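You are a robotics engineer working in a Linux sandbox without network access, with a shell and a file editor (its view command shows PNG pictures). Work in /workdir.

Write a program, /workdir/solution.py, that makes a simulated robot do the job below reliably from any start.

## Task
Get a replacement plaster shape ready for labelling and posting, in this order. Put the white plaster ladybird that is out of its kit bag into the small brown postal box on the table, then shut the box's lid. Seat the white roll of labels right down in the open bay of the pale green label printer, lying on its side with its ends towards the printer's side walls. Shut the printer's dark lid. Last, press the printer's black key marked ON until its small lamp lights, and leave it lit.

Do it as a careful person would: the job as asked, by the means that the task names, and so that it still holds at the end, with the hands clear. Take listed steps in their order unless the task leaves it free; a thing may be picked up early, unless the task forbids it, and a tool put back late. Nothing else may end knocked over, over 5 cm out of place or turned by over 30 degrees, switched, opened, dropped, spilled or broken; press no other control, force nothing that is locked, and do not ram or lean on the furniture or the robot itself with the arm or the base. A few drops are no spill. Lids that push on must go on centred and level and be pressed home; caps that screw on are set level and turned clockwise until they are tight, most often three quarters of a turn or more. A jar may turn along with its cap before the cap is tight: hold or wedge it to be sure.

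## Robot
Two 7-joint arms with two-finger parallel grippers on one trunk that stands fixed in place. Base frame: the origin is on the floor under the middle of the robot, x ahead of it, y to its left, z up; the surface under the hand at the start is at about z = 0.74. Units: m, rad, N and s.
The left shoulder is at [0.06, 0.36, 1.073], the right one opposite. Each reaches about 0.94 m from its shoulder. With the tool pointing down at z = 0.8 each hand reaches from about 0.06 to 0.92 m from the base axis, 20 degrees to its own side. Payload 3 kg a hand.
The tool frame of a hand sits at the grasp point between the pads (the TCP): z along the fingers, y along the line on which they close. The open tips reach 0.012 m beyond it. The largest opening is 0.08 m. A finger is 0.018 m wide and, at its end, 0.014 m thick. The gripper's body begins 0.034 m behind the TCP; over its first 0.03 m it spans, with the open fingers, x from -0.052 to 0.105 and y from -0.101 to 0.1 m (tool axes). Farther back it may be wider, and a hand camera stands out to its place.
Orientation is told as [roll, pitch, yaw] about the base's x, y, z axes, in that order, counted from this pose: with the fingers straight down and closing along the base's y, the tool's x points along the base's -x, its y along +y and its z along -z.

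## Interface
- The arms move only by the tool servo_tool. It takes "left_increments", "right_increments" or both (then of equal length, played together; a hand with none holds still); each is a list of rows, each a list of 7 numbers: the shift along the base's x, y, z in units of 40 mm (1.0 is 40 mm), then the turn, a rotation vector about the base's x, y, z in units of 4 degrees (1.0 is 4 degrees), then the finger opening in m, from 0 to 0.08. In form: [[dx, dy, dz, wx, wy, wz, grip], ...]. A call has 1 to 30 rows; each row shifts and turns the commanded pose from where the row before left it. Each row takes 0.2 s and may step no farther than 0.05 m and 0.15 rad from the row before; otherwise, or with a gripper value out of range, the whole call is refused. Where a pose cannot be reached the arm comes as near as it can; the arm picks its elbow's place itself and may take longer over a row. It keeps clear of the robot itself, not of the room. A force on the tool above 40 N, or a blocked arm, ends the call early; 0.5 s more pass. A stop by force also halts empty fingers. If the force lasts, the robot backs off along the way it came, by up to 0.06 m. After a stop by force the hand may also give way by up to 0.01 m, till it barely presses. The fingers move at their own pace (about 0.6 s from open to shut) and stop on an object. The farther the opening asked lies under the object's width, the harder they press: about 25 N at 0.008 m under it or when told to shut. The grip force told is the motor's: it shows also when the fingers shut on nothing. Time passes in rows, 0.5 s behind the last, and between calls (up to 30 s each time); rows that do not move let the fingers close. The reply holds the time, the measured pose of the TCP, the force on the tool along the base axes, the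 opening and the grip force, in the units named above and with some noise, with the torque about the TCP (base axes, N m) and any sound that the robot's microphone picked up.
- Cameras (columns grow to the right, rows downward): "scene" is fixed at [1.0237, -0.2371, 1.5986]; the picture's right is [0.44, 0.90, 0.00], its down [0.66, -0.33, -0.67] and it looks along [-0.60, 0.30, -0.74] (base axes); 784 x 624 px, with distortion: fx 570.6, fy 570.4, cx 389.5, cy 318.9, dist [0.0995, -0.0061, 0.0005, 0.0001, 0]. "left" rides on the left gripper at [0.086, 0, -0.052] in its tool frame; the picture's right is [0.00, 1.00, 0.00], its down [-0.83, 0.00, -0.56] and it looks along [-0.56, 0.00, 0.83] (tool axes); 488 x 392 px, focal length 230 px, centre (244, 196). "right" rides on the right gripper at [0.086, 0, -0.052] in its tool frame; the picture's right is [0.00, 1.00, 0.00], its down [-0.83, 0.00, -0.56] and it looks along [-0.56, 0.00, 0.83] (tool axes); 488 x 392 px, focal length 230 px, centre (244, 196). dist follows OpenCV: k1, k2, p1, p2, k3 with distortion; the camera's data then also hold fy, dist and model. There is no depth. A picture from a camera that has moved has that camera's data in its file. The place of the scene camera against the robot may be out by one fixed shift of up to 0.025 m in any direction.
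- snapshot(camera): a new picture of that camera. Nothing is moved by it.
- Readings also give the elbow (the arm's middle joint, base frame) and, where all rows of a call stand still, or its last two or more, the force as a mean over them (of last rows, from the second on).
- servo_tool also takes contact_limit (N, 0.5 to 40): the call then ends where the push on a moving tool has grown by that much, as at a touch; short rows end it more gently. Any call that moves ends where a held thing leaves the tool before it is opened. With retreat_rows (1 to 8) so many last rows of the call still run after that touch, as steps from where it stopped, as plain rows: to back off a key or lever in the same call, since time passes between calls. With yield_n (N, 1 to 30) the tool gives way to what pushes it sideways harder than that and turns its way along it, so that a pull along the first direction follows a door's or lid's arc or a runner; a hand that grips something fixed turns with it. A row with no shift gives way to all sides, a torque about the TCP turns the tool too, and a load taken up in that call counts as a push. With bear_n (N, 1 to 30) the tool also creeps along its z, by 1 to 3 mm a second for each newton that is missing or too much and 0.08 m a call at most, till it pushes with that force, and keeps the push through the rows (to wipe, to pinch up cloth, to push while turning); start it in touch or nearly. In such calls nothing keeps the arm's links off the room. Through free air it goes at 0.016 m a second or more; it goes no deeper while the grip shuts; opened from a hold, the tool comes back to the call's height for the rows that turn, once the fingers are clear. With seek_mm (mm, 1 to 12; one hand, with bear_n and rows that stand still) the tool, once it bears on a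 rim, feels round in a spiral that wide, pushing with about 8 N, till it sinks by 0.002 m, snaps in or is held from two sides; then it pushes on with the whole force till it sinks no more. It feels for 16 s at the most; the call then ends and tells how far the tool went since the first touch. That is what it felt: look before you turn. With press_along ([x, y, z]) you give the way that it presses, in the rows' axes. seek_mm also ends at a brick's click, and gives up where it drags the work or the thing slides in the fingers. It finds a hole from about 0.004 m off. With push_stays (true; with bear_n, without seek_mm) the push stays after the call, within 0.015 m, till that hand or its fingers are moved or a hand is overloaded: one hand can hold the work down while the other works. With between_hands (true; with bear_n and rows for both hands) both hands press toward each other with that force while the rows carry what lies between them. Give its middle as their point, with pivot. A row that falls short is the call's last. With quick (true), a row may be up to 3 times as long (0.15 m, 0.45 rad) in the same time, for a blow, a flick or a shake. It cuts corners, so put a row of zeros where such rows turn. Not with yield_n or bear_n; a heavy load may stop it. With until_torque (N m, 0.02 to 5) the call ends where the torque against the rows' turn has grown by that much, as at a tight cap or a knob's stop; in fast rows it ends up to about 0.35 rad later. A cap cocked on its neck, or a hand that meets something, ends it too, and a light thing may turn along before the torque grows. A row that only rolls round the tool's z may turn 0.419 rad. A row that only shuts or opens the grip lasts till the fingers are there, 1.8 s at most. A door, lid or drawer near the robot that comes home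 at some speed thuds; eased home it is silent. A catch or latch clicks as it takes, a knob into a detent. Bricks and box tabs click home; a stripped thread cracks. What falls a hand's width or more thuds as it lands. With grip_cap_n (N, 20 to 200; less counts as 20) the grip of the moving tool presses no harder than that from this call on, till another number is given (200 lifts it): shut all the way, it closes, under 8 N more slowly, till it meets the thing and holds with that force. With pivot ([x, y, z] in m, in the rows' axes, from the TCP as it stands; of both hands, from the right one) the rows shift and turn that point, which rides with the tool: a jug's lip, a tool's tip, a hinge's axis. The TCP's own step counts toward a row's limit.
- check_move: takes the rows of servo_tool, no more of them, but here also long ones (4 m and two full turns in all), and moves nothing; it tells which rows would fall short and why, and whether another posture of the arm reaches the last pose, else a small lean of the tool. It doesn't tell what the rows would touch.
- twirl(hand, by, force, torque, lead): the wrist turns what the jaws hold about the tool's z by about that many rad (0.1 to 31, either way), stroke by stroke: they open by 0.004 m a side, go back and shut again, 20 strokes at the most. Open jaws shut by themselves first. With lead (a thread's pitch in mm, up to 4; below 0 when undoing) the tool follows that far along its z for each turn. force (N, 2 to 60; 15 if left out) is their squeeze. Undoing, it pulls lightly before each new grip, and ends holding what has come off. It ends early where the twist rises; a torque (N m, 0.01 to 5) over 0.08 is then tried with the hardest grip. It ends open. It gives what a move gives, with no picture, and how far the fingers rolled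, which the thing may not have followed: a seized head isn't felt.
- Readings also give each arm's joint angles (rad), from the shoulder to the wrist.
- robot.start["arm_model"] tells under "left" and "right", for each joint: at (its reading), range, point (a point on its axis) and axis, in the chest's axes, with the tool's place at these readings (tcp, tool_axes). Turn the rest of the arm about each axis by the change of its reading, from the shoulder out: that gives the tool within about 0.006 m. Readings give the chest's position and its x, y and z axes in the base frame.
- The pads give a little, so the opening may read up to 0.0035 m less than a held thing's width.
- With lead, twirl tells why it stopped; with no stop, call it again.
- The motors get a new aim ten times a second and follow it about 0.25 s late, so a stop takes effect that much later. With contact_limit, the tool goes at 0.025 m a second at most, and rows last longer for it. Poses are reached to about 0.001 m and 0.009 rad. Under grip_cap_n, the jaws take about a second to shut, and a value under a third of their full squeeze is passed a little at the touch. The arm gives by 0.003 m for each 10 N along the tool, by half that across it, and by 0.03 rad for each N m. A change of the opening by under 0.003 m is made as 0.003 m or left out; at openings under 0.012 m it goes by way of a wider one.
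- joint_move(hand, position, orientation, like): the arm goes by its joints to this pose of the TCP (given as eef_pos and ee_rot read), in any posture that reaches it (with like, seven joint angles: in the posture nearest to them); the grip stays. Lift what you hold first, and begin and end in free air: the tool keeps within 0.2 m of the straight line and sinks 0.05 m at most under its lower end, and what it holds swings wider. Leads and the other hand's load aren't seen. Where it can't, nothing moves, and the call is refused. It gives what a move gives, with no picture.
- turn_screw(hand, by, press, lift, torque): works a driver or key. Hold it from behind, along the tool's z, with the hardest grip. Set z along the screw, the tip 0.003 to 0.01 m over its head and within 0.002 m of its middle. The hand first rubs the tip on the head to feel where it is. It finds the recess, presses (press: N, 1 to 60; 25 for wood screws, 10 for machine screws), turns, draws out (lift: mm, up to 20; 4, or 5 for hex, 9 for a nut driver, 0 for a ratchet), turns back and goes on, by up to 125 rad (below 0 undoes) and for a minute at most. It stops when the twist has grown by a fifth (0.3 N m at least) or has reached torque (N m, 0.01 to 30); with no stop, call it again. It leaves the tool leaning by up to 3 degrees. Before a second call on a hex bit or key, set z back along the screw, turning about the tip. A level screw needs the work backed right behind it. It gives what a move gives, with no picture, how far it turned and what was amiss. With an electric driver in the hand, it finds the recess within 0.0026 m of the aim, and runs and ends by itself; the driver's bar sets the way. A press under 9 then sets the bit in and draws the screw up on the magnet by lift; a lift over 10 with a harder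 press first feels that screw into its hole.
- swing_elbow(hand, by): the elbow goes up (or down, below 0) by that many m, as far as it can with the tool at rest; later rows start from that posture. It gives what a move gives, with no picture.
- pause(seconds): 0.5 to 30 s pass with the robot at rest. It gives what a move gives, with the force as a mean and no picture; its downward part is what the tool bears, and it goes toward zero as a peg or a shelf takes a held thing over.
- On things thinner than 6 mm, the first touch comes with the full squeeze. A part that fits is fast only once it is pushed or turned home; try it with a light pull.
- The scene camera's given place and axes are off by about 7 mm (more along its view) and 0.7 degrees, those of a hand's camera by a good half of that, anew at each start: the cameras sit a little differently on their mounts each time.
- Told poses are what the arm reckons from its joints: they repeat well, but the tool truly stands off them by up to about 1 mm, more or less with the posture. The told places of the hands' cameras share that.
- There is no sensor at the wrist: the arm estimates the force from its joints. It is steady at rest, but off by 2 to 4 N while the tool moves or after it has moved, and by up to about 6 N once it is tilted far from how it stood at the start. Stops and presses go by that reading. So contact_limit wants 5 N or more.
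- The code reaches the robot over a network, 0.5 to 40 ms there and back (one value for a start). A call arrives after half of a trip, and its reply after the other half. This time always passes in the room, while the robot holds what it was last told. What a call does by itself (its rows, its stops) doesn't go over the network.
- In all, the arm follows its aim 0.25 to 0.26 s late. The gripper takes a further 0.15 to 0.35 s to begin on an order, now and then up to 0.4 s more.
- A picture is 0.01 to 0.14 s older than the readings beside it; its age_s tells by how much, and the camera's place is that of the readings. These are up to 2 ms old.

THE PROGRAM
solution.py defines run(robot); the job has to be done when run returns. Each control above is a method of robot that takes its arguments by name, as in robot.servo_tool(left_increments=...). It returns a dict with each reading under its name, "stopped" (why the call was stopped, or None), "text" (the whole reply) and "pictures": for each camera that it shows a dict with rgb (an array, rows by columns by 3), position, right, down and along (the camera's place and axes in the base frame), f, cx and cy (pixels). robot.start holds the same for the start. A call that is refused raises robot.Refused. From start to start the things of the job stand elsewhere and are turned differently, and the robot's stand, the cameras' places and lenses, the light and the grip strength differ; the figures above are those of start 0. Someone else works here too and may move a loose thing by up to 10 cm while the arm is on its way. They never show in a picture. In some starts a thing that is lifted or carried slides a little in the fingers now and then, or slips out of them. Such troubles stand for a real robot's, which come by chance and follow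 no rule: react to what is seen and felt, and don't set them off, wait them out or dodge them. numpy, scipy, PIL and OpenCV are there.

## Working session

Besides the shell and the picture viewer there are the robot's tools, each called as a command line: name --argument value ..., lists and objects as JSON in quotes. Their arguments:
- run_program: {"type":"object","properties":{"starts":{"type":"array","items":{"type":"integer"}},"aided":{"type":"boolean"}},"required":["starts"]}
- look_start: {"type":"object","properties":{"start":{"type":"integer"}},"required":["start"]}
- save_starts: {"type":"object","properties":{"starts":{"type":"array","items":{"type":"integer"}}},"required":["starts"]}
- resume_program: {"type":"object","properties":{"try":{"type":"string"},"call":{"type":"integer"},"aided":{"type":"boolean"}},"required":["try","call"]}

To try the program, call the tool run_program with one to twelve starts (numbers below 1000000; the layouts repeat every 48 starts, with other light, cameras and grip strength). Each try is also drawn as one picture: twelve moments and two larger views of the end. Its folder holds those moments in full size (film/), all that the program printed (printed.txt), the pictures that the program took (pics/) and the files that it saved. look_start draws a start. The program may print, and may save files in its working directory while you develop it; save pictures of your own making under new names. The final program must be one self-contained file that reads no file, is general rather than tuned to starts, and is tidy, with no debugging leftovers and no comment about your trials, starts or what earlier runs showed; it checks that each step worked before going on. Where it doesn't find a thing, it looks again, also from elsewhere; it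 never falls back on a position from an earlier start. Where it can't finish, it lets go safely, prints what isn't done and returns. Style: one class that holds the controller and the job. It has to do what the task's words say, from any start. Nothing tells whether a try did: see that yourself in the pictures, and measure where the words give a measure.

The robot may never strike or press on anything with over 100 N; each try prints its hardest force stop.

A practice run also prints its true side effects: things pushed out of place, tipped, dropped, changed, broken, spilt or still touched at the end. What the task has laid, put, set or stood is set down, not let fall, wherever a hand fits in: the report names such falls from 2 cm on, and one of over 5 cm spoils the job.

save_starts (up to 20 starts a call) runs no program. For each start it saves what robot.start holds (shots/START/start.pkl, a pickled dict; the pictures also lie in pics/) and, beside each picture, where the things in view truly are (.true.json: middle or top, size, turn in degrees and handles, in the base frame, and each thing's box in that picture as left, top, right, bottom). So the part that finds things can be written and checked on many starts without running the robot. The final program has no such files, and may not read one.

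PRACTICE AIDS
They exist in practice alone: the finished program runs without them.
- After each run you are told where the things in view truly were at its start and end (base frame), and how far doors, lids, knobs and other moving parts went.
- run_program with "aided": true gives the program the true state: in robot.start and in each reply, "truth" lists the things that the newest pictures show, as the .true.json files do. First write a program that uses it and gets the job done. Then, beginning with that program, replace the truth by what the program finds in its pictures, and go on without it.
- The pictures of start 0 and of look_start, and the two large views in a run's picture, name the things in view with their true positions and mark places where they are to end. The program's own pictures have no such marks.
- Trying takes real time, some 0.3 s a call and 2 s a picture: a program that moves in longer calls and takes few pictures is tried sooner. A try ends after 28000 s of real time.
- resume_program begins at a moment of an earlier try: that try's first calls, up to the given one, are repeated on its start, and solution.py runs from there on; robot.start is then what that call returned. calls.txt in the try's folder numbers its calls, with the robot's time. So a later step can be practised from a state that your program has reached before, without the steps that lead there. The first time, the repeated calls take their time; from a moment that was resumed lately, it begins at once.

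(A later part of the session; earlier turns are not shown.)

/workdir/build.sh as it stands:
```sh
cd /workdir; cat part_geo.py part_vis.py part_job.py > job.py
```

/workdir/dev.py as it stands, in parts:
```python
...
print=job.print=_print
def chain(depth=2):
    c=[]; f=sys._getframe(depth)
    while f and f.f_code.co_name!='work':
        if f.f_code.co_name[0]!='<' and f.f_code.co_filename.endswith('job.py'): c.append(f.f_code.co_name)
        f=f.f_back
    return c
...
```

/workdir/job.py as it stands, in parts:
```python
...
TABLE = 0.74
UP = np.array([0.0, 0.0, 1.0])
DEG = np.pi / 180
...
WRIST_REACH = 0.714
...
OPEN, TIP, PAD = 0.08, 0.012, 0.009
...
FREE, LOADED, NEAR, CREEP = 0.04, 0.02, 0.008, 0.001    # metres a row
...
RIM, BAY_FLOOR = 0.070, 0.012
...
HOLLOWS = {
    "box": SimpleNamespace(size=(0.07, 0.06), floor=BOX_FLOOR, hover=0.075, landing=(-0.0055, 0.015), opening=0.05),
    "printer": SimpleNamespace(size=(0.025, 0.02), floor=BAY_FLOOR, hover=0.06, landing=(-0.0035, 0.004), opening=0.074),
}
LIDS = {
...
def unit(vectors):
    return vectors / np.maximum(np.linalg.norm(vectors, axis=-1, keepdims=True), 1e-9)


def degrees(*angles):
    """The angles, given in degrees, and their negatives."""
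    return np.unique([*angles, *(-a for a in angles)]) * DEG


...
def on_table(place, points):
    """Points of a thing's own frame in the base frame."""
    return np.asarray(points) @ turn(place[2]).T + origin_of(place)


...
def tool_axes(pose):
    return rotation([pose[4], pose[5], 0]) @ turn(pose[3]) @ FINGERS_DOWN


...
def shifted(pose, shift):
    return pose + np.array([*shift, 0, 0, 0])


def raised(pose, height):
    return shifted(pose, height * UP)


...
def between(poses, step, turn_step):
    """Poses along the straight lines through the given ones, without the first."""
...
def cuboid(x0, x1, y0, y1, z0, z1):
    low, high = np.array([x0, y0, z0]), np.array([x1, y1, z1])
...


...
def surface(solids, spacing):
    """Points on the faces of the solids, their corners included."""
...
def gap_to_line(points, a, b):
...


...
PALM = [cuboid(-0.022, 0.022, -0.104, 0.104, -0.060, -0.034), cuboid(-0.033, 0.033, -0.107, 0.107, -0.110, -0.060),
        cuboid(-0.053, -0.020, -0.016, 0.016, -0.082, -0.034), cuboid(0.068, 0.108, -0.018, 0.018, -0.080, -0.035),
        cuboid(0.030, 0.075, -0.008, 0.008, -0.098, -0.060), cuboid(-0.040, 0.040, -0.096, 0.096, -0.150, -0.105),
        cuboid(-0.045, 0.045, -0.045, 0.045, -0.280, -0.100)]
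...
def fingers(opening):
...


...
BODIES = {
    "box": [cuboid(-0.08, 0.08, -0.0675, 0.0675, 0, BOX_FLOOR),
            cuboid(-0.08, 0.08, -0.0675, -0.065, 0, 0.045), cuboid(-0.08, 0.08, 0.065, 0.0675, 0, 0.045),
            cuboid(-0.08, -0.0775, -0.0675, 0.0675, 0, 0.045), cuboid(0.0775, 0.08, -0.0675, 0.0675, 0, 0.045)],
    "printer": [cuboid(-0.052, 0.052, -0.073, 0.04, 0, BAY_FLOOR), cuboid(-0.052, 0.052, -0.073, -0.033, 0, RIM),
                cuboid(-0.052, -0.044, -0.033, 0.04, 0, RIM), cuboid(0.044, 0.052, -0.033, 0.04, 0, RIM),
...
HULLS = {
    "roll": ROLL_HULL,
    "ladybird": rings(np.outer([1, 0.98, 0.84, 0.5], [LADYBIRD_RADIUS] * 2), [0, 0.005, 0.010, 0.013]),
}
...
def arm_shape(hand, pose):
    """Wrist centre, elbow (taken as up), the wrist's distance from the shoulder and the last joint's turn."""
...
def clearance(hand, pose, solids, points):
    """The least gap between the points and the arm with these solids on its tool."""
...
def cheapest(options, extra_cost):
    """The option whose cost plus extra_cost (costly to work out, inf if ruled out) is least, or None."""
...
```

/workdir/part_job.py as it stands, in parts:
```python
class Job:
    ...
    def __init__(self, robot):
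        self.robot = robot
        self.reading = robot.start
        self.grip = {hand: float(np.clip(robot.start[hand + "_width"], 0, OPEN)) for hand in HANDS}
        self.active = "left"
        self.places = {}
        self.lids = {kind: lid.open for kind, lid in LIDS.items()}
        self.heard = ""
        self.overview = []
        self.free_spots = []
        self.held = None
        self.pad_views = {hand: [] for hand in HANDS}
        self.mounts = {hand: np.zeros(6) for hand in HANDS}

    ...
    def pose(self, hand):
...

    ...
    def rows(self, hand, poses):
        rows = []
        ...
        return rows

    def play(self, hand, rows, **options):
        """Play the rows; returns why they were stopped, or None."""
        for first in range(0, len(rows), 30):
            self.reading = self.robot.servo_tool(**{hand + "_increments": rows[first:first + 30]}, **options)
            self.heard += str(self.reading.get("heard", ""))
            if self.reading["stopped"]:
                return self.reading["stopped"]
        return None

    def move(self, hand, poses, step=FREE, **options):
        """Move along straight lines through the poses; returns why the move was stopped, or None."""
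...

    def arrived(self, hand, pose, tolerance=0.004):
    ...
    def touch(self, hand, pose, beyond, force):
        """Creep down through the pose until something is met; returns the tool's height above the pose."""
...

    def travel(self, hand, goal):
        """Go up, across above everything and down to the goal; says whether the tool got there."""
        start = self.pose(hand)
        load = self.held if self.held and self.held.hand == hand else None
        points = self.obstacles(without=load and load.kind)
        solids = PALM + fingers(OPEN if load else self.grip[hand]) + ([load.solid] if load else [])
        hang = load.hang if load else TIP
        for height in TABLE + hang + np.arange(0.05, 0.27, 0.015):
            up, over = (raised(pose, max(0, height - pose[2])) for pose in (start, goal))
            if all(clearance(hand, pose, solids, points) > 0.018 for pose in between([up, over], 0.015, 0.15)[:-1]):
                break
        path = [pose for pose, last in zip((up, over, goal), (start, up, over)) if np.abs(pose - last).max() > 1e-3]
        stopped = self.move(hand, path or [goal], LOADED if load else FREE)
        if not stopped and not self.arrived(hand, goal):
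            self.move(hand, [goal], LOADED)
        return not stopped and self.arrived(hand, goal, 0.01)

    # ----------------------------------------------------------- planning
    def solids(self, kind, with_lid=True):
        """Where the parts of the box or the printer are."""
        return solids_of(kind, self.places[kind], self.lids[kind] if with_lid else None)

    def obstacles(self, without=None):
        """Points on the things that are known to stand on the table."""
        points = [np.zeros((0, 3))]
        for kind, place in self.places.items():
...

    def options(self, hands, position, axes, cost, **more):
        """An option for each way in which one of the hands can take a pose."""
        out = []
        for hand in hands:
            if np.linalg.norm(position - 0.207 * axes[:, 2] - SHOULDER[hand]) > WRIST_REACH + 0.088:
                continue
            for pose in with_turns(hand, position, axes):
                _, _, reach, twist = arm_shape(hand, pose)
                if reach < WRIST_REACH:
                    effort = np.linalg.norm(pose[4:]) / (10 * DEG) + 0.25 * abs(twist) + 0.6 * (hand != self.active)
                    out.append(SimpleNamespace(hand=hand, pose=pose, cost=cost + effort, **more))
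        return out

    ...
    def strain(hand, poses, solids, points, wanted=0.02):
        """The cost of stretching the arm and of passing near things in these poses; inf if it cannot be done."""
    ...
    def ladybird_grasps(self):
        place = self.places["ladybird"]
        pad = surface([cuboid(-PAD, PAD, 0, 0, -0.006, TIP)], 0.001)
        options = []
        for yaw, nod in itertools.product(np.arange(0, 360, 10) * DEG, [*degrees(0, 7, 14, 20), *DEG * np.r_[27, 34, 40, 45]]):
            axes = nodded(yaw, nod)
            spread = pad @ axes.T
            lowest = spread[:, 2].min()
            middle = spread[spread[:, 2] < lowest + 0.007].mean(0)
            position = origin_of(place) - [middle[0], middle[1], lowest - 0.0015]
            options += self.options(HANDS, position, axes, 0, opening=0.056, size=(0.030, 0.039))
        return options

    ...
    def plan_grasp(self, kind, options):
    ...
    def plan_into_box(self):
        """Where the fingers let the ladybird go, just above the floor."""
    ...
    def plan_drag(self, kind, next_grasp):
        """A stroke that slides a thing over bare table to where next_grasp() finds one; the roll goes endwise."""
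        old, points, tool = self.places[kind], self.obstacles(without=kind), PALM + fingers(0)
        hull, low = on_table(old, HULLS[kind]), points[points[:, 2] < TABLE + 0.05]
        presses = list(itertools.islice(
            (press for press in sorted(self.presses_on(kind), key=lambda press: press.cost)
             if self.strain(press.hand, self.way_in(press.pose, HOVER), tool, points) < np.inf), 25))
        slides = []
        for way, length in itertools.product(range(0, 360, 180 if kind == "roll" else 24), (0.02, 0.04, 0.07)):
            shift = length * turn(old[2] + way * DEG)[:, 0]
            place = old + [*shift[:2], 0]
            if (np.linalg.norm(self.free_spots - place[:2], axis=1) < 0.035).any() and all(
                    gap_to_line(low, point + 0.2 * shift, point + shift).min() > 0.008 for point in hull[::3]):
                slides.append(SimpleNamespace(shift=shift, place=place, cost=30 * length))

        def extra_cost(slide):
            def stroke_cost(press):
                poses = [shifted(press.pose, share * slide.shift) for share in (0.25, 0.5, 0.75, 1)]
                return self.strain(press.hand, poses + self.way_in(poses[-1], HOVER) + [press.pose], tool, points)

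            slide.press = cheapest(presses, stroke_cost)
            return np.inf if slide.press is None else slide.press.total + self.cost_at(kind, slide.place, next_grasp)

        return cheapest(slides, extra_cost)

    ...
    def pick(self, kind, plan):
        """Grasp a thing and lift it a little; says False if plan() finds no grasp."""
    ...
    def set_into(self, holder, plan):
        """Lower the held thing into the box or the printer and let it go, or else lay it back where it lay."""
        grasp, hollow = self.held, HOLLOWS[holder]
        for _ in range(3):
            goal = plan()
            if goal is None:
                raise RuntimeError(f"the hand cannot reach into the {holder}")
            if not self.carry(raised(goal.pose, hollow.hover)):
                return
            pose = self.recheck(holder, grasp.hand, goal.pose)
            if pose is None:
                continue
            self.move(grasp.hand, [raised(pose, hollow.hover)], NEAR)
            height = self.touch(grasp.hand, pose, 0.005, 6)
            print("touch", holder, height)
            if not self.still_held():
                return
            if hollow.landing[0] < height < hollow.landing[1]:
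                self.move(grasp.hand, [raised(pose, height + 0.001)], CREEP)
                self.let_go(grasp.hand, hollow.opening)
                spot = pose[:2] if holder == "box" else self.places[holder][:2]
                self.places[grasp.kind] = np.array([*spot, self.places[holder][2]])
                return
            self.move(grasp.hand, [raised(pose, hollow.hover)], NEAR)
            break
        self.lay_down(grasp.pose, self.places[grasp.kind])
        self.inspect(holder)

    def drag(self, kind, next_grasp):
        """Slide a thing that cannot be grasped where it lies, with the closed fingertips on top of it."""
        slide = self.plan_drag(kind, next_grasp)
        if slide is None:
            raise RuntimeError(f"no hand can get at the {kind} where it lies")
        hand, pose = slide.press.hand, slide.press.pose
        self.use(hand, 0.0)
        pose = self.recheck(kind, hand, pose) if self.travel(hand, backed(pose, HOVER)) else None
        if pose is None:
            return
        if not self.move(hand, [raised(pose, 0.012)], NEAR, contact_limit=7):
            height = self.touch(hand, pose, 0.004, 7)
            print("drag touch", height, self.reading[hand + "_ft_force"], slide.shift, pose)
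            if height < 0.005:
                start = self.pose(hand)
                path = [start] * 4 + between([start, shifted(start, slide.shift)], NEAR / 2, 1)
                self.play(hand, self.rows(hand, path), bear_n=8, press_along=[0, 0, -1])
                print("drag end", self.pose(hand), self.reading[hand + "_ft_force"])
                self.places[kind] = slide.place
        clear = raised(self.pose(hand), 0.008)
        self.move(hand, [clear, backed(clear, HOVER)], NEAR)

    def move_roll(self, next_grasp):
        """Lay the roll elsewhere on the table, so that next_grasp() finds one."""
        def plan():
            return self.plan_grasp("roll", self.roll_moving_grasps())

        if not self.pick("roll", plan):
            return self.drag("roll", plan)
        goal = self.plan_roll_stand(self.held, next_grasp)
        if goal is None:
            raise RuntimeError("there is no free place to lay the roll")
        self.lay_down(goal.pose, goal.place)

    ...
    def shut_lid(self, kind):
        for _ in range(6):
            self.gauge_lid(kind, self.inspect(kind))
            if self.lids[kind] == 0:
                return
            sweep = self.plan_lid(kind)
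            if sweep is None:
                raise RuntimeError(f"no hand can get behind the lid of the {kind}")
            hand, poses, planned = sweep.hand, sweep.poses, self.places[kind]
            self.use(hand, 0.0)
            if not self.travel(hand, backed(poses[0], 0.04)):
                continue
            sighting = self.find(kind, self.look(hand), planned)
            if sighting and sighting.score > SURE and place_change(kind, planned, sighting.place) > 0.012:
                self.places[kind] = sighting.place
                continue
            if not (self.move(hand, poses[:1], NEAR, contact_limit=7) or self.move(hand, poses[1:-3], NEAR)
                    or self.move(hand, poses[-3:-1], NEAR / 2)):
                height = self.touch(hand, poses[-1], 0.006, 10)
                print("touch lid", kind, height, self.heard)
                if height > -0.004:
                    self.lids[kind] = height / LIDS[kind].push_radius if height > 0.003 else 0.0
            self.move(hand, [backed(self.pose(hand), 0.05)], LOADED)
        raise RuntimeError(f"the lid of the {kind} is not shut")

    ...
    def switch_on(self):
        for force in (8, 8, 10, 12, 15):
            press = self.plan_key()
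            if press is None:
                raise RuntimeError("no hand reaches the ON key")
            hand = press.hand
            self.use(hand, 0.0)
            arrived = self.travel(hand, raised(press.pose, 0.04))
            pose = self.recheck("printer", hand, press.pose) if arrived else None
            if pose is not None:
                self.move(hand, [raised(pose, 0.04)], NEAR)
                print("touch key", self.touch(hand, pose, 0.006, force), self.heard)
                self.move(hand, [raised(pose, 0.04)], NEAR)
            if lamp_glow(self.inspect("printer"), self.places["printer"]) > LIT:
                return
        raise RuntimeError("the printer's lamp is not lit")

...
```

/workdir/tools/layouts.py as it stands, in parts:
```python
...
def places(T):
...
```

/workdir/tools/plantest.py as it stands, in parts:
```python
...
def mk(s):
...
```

```bash
cd /workdir; python - <<'E'
import re
s=open('part_job.py').read()
def rep(a,b,n=1):
    global s
    assert s.count(a)==n,(a,s.count(a)); s=s.replace(a,b)
rep('''        self.heard = ""\n''','')
rep('''            self.heard += str(self.reading.get("heard", ""))\n''','')
rep('''            print("touch", holder, height)\n''','')
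rep('''            print("drag touch", height, self.reading[hand + "_ft_force"], slide.shift, pose)\n''','')
rep('''                print("drag end", self.pose(hand), self.reading[hand + "_ft_force"])\n''','')
rep('''                print("touch lid", kind, height, self.heard)\n''','')
rep('''                print("touch key", self.touch(hand, pose, 0.006, force), self.heard)\n''','''                self.touch(hand, pose, 0.006, force)\n''')
rep('''        self.free_spots = []\n''','''        self.free_spots = np.zeros((0, 2))\n''')
old=s[s.index('    def travel(self'):s.index('    # ----------------------------------------------------------- planning')]
new='''    def travel(self, hand, goal):
        """Go up, across and down to the goal; says whether the tool got there."""
        load = self.held if self.held and self.held.hand == hand else None
        stopped = self.move(hand, self.plan_route(hand, goal, load), LOADED if load else FREE)
        if not stopped and not self.arrived(hand, goal):
            self.move(hand, [goal], LOADED)
        return not stopped and self.arrived(hand, goal, 0.01)

'''
rep(old,new)
route='''    def is_bare(self, spot):
        return (np.linalg.norm(self.free_spots - spot[:2], axis=1) < 0.035).any()

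    def plan_route(self, hand, goal, load):
        """The corners of a low way to the goal that keeps clear of everything; a load rather goes round than over."""
        start = self.pose(hand)
        points = self.obstacles(without=load and load.kind)
        solids = PALM + fingers(OPEN if load else self.grip[hand]) + ([load.solid] if load else [])
        heights = TABLE + (load.hang if load else TIP) + np.arange(0.05, 0.27, 0.015)
        aside = unit(np.cross(UP, goal[:3] - start[:3]))
        bends = [shifted(start + share * (goal - start), offset * aside)
                 for share in (0.3, 0.7) for offset in np.arange(-0.25, 0.26, 0.05)] if load else []
        routes = []
        for height, bend in itertools.product(heights, [[]] + [[pose] for pose in bends if self.is_bare(pose)]):
            corners = [raised(pose, max(0, height - pose[2])) for pose in (start, *bend, goal)]
            length = np.linalg.norm(np.diff(corners, axis=0)[:, :2], axis=1).sum()
            routes.append(SimpleNamespace(corners=corners, cost=height + 0.2 * length + 0.005 * len(bend)))

        def blocked(route):
            if any(arm_shape(hand, pose)[2] > WRIST_REACH - 0.02 for pose in route.corners[1:-1]):
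                return np.inf
            poses = between(route.corners, 0.015, 0.15)[:-1]
            return 0 if all(clearance(hand, pose, solids, points) > 0.018 for pose in poses) else np.inf

        route = cheapest(routes, blocked)
        corners = route.corners if route else [raised(pose, max(0, heights[-1] - pose[2])) for pose in (start, goal)]
        path = [start, *corners, goal]
        return [b for a, b in zip(path, path[1:]) if np.abs(b - a).max() > 1e-3] or [goal]

    def options(self'''
rep('    def options(self',route)
rep('''            if (np.linalg.norm(self.free_spots - place[:2], axis=1) < 0.035).any() and all(
                    gap_to_line(low, point + 0.2 * shift, point + shift).min() > 0.008 for point in hull[::3]):''',
'''            if self.is_bare(place) and all(gap_to_line(low, point + 0.2 * shift, point + shift).min() > 0.008
                                           for point in hull[::3]):''')
rep('''        for yaw, nod in itertools.product(np.arange(0, 360, 10) * DEG, [*degrees(0, 7, 14, 20), *DEG * np.r_[27, 34, 40, 45]]):
''','''        nods = [*degrees(0, 7, 14, 20), *DEG * np.r_[27, 34, 40, 45]]
        for yaw, nod in itertools.product(np.arange(0, 360, 10) * DEG, nods):
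''')
rep('''        if not self.pick("roll", plan):
            return self.drag("roll", plan)
''','''        if not self.pick("roll", plan):
            self.drag("roll", plan)
            return
''')
rep('''        if not self.move(hand, [raised(pose, 0.012)], NEAR, contact_limit=7):
            height = self.touch(hand, pose, 0.004, 7)
            if height < 0.005:
                start = self.pose(hand)
                path = [start] * 4 + between([start, shifted(start, slide.shift)], NEAR / 2, 1)
                self.play(hand, self.rows(hand, path), bear_n=8, press_along=[0, 0, -1])
                self.places[kind] = slide.place
''','''        stopped = self.move(hand, [raised(pose, 0.012)], NEAR, contact_limit=7)
        if not stopped and self.touch(hand, pose, 0.004, 7) < 0.005:
            start = self.pose(hand)
            path = [start] * 4 + between([start, shifted(start, slide.shift)], NEAR / 2, 1)
            self.play(hand, self.rows(hand, path), bear_n=8, press_along=[0, 0, -1])
            self.places[kind] = slide.place
''')
open('part_job.py','w').write(s)
g=open('part_geo.py').read()
g=g.replace('hover=0.075, landing=(-0.0055, 0.015), opening=0.05)','hover=0.065, landing=(-0.0055, 0.015), opening=0.05)')
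g=g.replace('''    "printer": SimpleNamespace(size=(0.025, 0.02), floor=BAY_FLOOR, hover=0.06, landing=(-0.0035, 0.004), opening=0.074),''','''    "printer": SimpleNamespace(size=(0.025, 0.02), floor=BAY_FLOOR, hover=0.06, landing=(-0.0035, 0.004),
                               opening=0.074),''')
open('part_geo.py','w').write(g)
d=open('dev.py').read()
d+='''    def touch(s,hand,pose,beyond,force):
        h=super().touch(hand,pose,beyond,force); print('touch t%.0f'%s.reading['time'],chain()[:1],h,s.reading.get('heard')); return h
    def drag(s,kind,*a): print('  drag',kind,s.places[kind]); super().drag(kind,*a); print('  dragged',s.places[kind])
    def plan_route(s,hand,goal,load):
        t=time.process_time(); r=super().plan_route(hand,goal,load)
        if load: print('.route',load.kind,'%.1fs'%(time.process_time()-t),[np.round(p[:3],3).tolist() for p in r])
        return r
'''
open('dev.py','w').write(d)
E
sh build.sh; awk 'length>120{print FILENAME": "FNR}' job.py
cat > /tmp/rt.py <<'E'
import sys,pickle,time; sys.path[:0]=['/workdir','/workdir/tools']
from plantest import *
def do(s):
    j=mk(s); 
    xs,ys=np.meshgrid(np.arange(.27,.95,.024),np.arange(-.35,.35,.024)); sp=np.c_[xs.ravel(),ys.ravel()]
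    pts=np.vstack([surface(j.solids(k),.009) for k in BODIES]); j.free_spots=np.array([p for p in sp if np.linalg.norm(pts[:,:2]-p,axis=1).min()>.05])
    g=j.plan_grasp('ladybird',j.ladybird_grasps())
    if not g: return '%d none'%s
    j.held=g; j.active=g.hand; g.kind='ladybird'
    points=(on_table(j.places['ladybird'],HULLS['ladybird'])-g.pose[:3])@tool_axes(g.pose)
    g.solid,g.hang=cuboid(*np.c_[points.min(0),points.max(0)].ravel()),points[:,2].max()
    goal=j.plan_into_box(); j.pose=lambda h: raised(g.pose,.015)
    t=time.time(); r=j.plan_route(g.hand,raised(goal.pose,.065),g); t=time.time()-t
    fs=j.free_spots; j.free_spots=np.zeros((0,2)); r0=j.plan_route(g.hand,raised(goal.pose,.065),g)
    L=lambda r: np.linalg.norm(np.diff(r,axis=0)[:,:2],axis=1).sum()
    return '%2d %s h %.3f (was %.3f) len %.2f (%.2f) %.1fs'%(s,g.hand,max(p[2] for p in r)-TABLE-g.hang,max(p[2] for p in r0)-TABLE-g.hang,L(r),L(r0),t)
with mp.Pool(2) as p: print('\n'.join(p.map(do,range(48),1)))
E
OMP_NUM_THREADS=1 OPENBLAS_NUM_THREADS=1 python /tmp/rt.py
```

```text
 0 left h 0.071 (was 0.071) len 0.18 (0.18) 0.1s
 1 left h 0.110 (was 0.185) len 0.56 (0.46) 1.9s
 2 left h 0.071 (was 0.071) len 0.22 (0.22) 0.1s
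 3 left h 0.095 (was 0.170) len 0.53 (0.48) 0.6s
 4 left h 0.080 (was 0.080) len 0.15 (0.15) 0.2s
 5 left h 0.095 (was 0.185) len 0.59 (0.42) 0.8s
 6 left h 0.095 (was 0.155) len 0.32 (0.30) 0.1s
 7 left h 0.071 (was 0.071) len 0.27 (0.27) 0.1s
 8 left h 0.095 (was 0.095) len 0.51 (0.51) 0.5s
 9 left h 0.071 (was 0.071) len 0.48 (0.48) 0.1s
10 left h 0.071 (was 0.071) len 0.53 (0.53) 0.1s
11 left h 0.065 (was 0.080) len 0.28 (0.26) 0.2s
12 left h 0.140 (was 0.185) len 0.62 (0.46) 2.4s
13 left h 0.067 (was 0.155) len 0.35 (0.17) 0.1s
14 left h 0.071 (was 0.125) len 0.54 (0.50) 0.9s
15 left h 0.110 (was 0.170) len 0.44 (0.39) 1.4s
16 left h 0.170 (was 0.170) len 0.36 (0.36) 1.8s
17 left h 0.110 (was 0.170) len 0.60 (0.56) 1.3s
18 left h 0.080 (was 0.170) len 0.61 (0.45) 0.2s
19 left h 0.067 (was 0.067) len 0.30 (0.30) 0.1s
20 left h 0.095 (was 0.110) len 0.47 (0.46) 0.5s
21 left h 0.071 (was 0.185) len 0.58 (0.48) 0.6s
22 left h 0.071 (was 0.071) len 0.40 (0.40) 0.1s
23 left h 0.095 (was 0.170) len 0.74 (0.53) 1.7s
24 left h 0.125 (was 0.170) len 0.58 (0.48) 0.4s
25 left h 0.065 (was 0.185) len 0.75 (0.54) 1.0s
26 left h 0.071 (was 0.071) len 0.32 (0.32) 0.0s
27 left h 0.080 (was 0.110) len 0.61 (0.52) 0.7s
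28 left h 0.071 (was 0.185) len 0.63 (0.47) 0.2s
29 left h 0.071 (was 0.071) len 0.31 (0.31) 0.1s
30 left h 0.140 (was 0.170) len 0.54 (0.53) 1.8s
31 left h 0.110 (was 0.155) len 0.46 (0.44) 2.0s
32 left h 0.110 (was 0.110) len 0.29 (0.29) 0.4s
33 left h 0.071 (was 0.071) len 0.36 (0.36) 0.0s
34 left h 0.071 (was 0.095) len 0.33 (0.31) 0.2s
35 left h 0.071 (was 0.071) len 0.52 (0.52) 0.1s
36 left h 0.071 (was 0.080) len 0.50 (0.49) 0.1s
37 left h 0.080 (was 0.185) len 0.78 (0.58) 1.5s
38 left h 0.071 (was 0.185) len 0.41 (0.27) 0.2s
39 left h 0.071 (was 0.071) len 0.20 (0.20) 0.1s
40 left h 0.170 (was 0.170) len 0.31 (0.31) 0.2s
41 left h 0.071 (was 0.071) len 0.31 (0.31) 0.1s
42 left h 0.095 (was 0.170) len 0.63 (0.36) 0.6s
43 left h 0.071 (was 0.071) len 0.37 (0.37) 0.0s
44 left h 0.071 (was 0.071) len 0.39 (0.39) 0.1s
45 left h 0.095 (was 0.095) len 0.40 (0.40) 0.3s
46 left h 0.071 (was 0.071) len 0.35 (0.35) 0.0s
47 left h 0.065 (was 0.065) len 0.39 (0.39) 0.2s
```

```bash
cd /workdir; python - <<'E'
s=open('part_job.py').read()
a='''            if any(arm_shape(hand, pose)[2] > WRIST_REACH - 0.02 for pose in route.corners[1:-1]):'''
b='''            if any(self.strain(hand, [pose], solids, points) > 1 for pose in route.corners[1:-1]):'''
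assert a in s; open('part_job.py','w').write(s.replace(a,b))
E
sh build.sh; OMP_NUM_THREADS=1 OPENBLAS_NUM_THREADS=1 python /tmp/rt.py | awk '{h+=$4; t+=$NF} END{print h/NR, t/NR}'; grep -n "inject=" dev.py
```

```text
0.0867708 0.479167
23:    inject=0; rng=np.random.default_rng()
```

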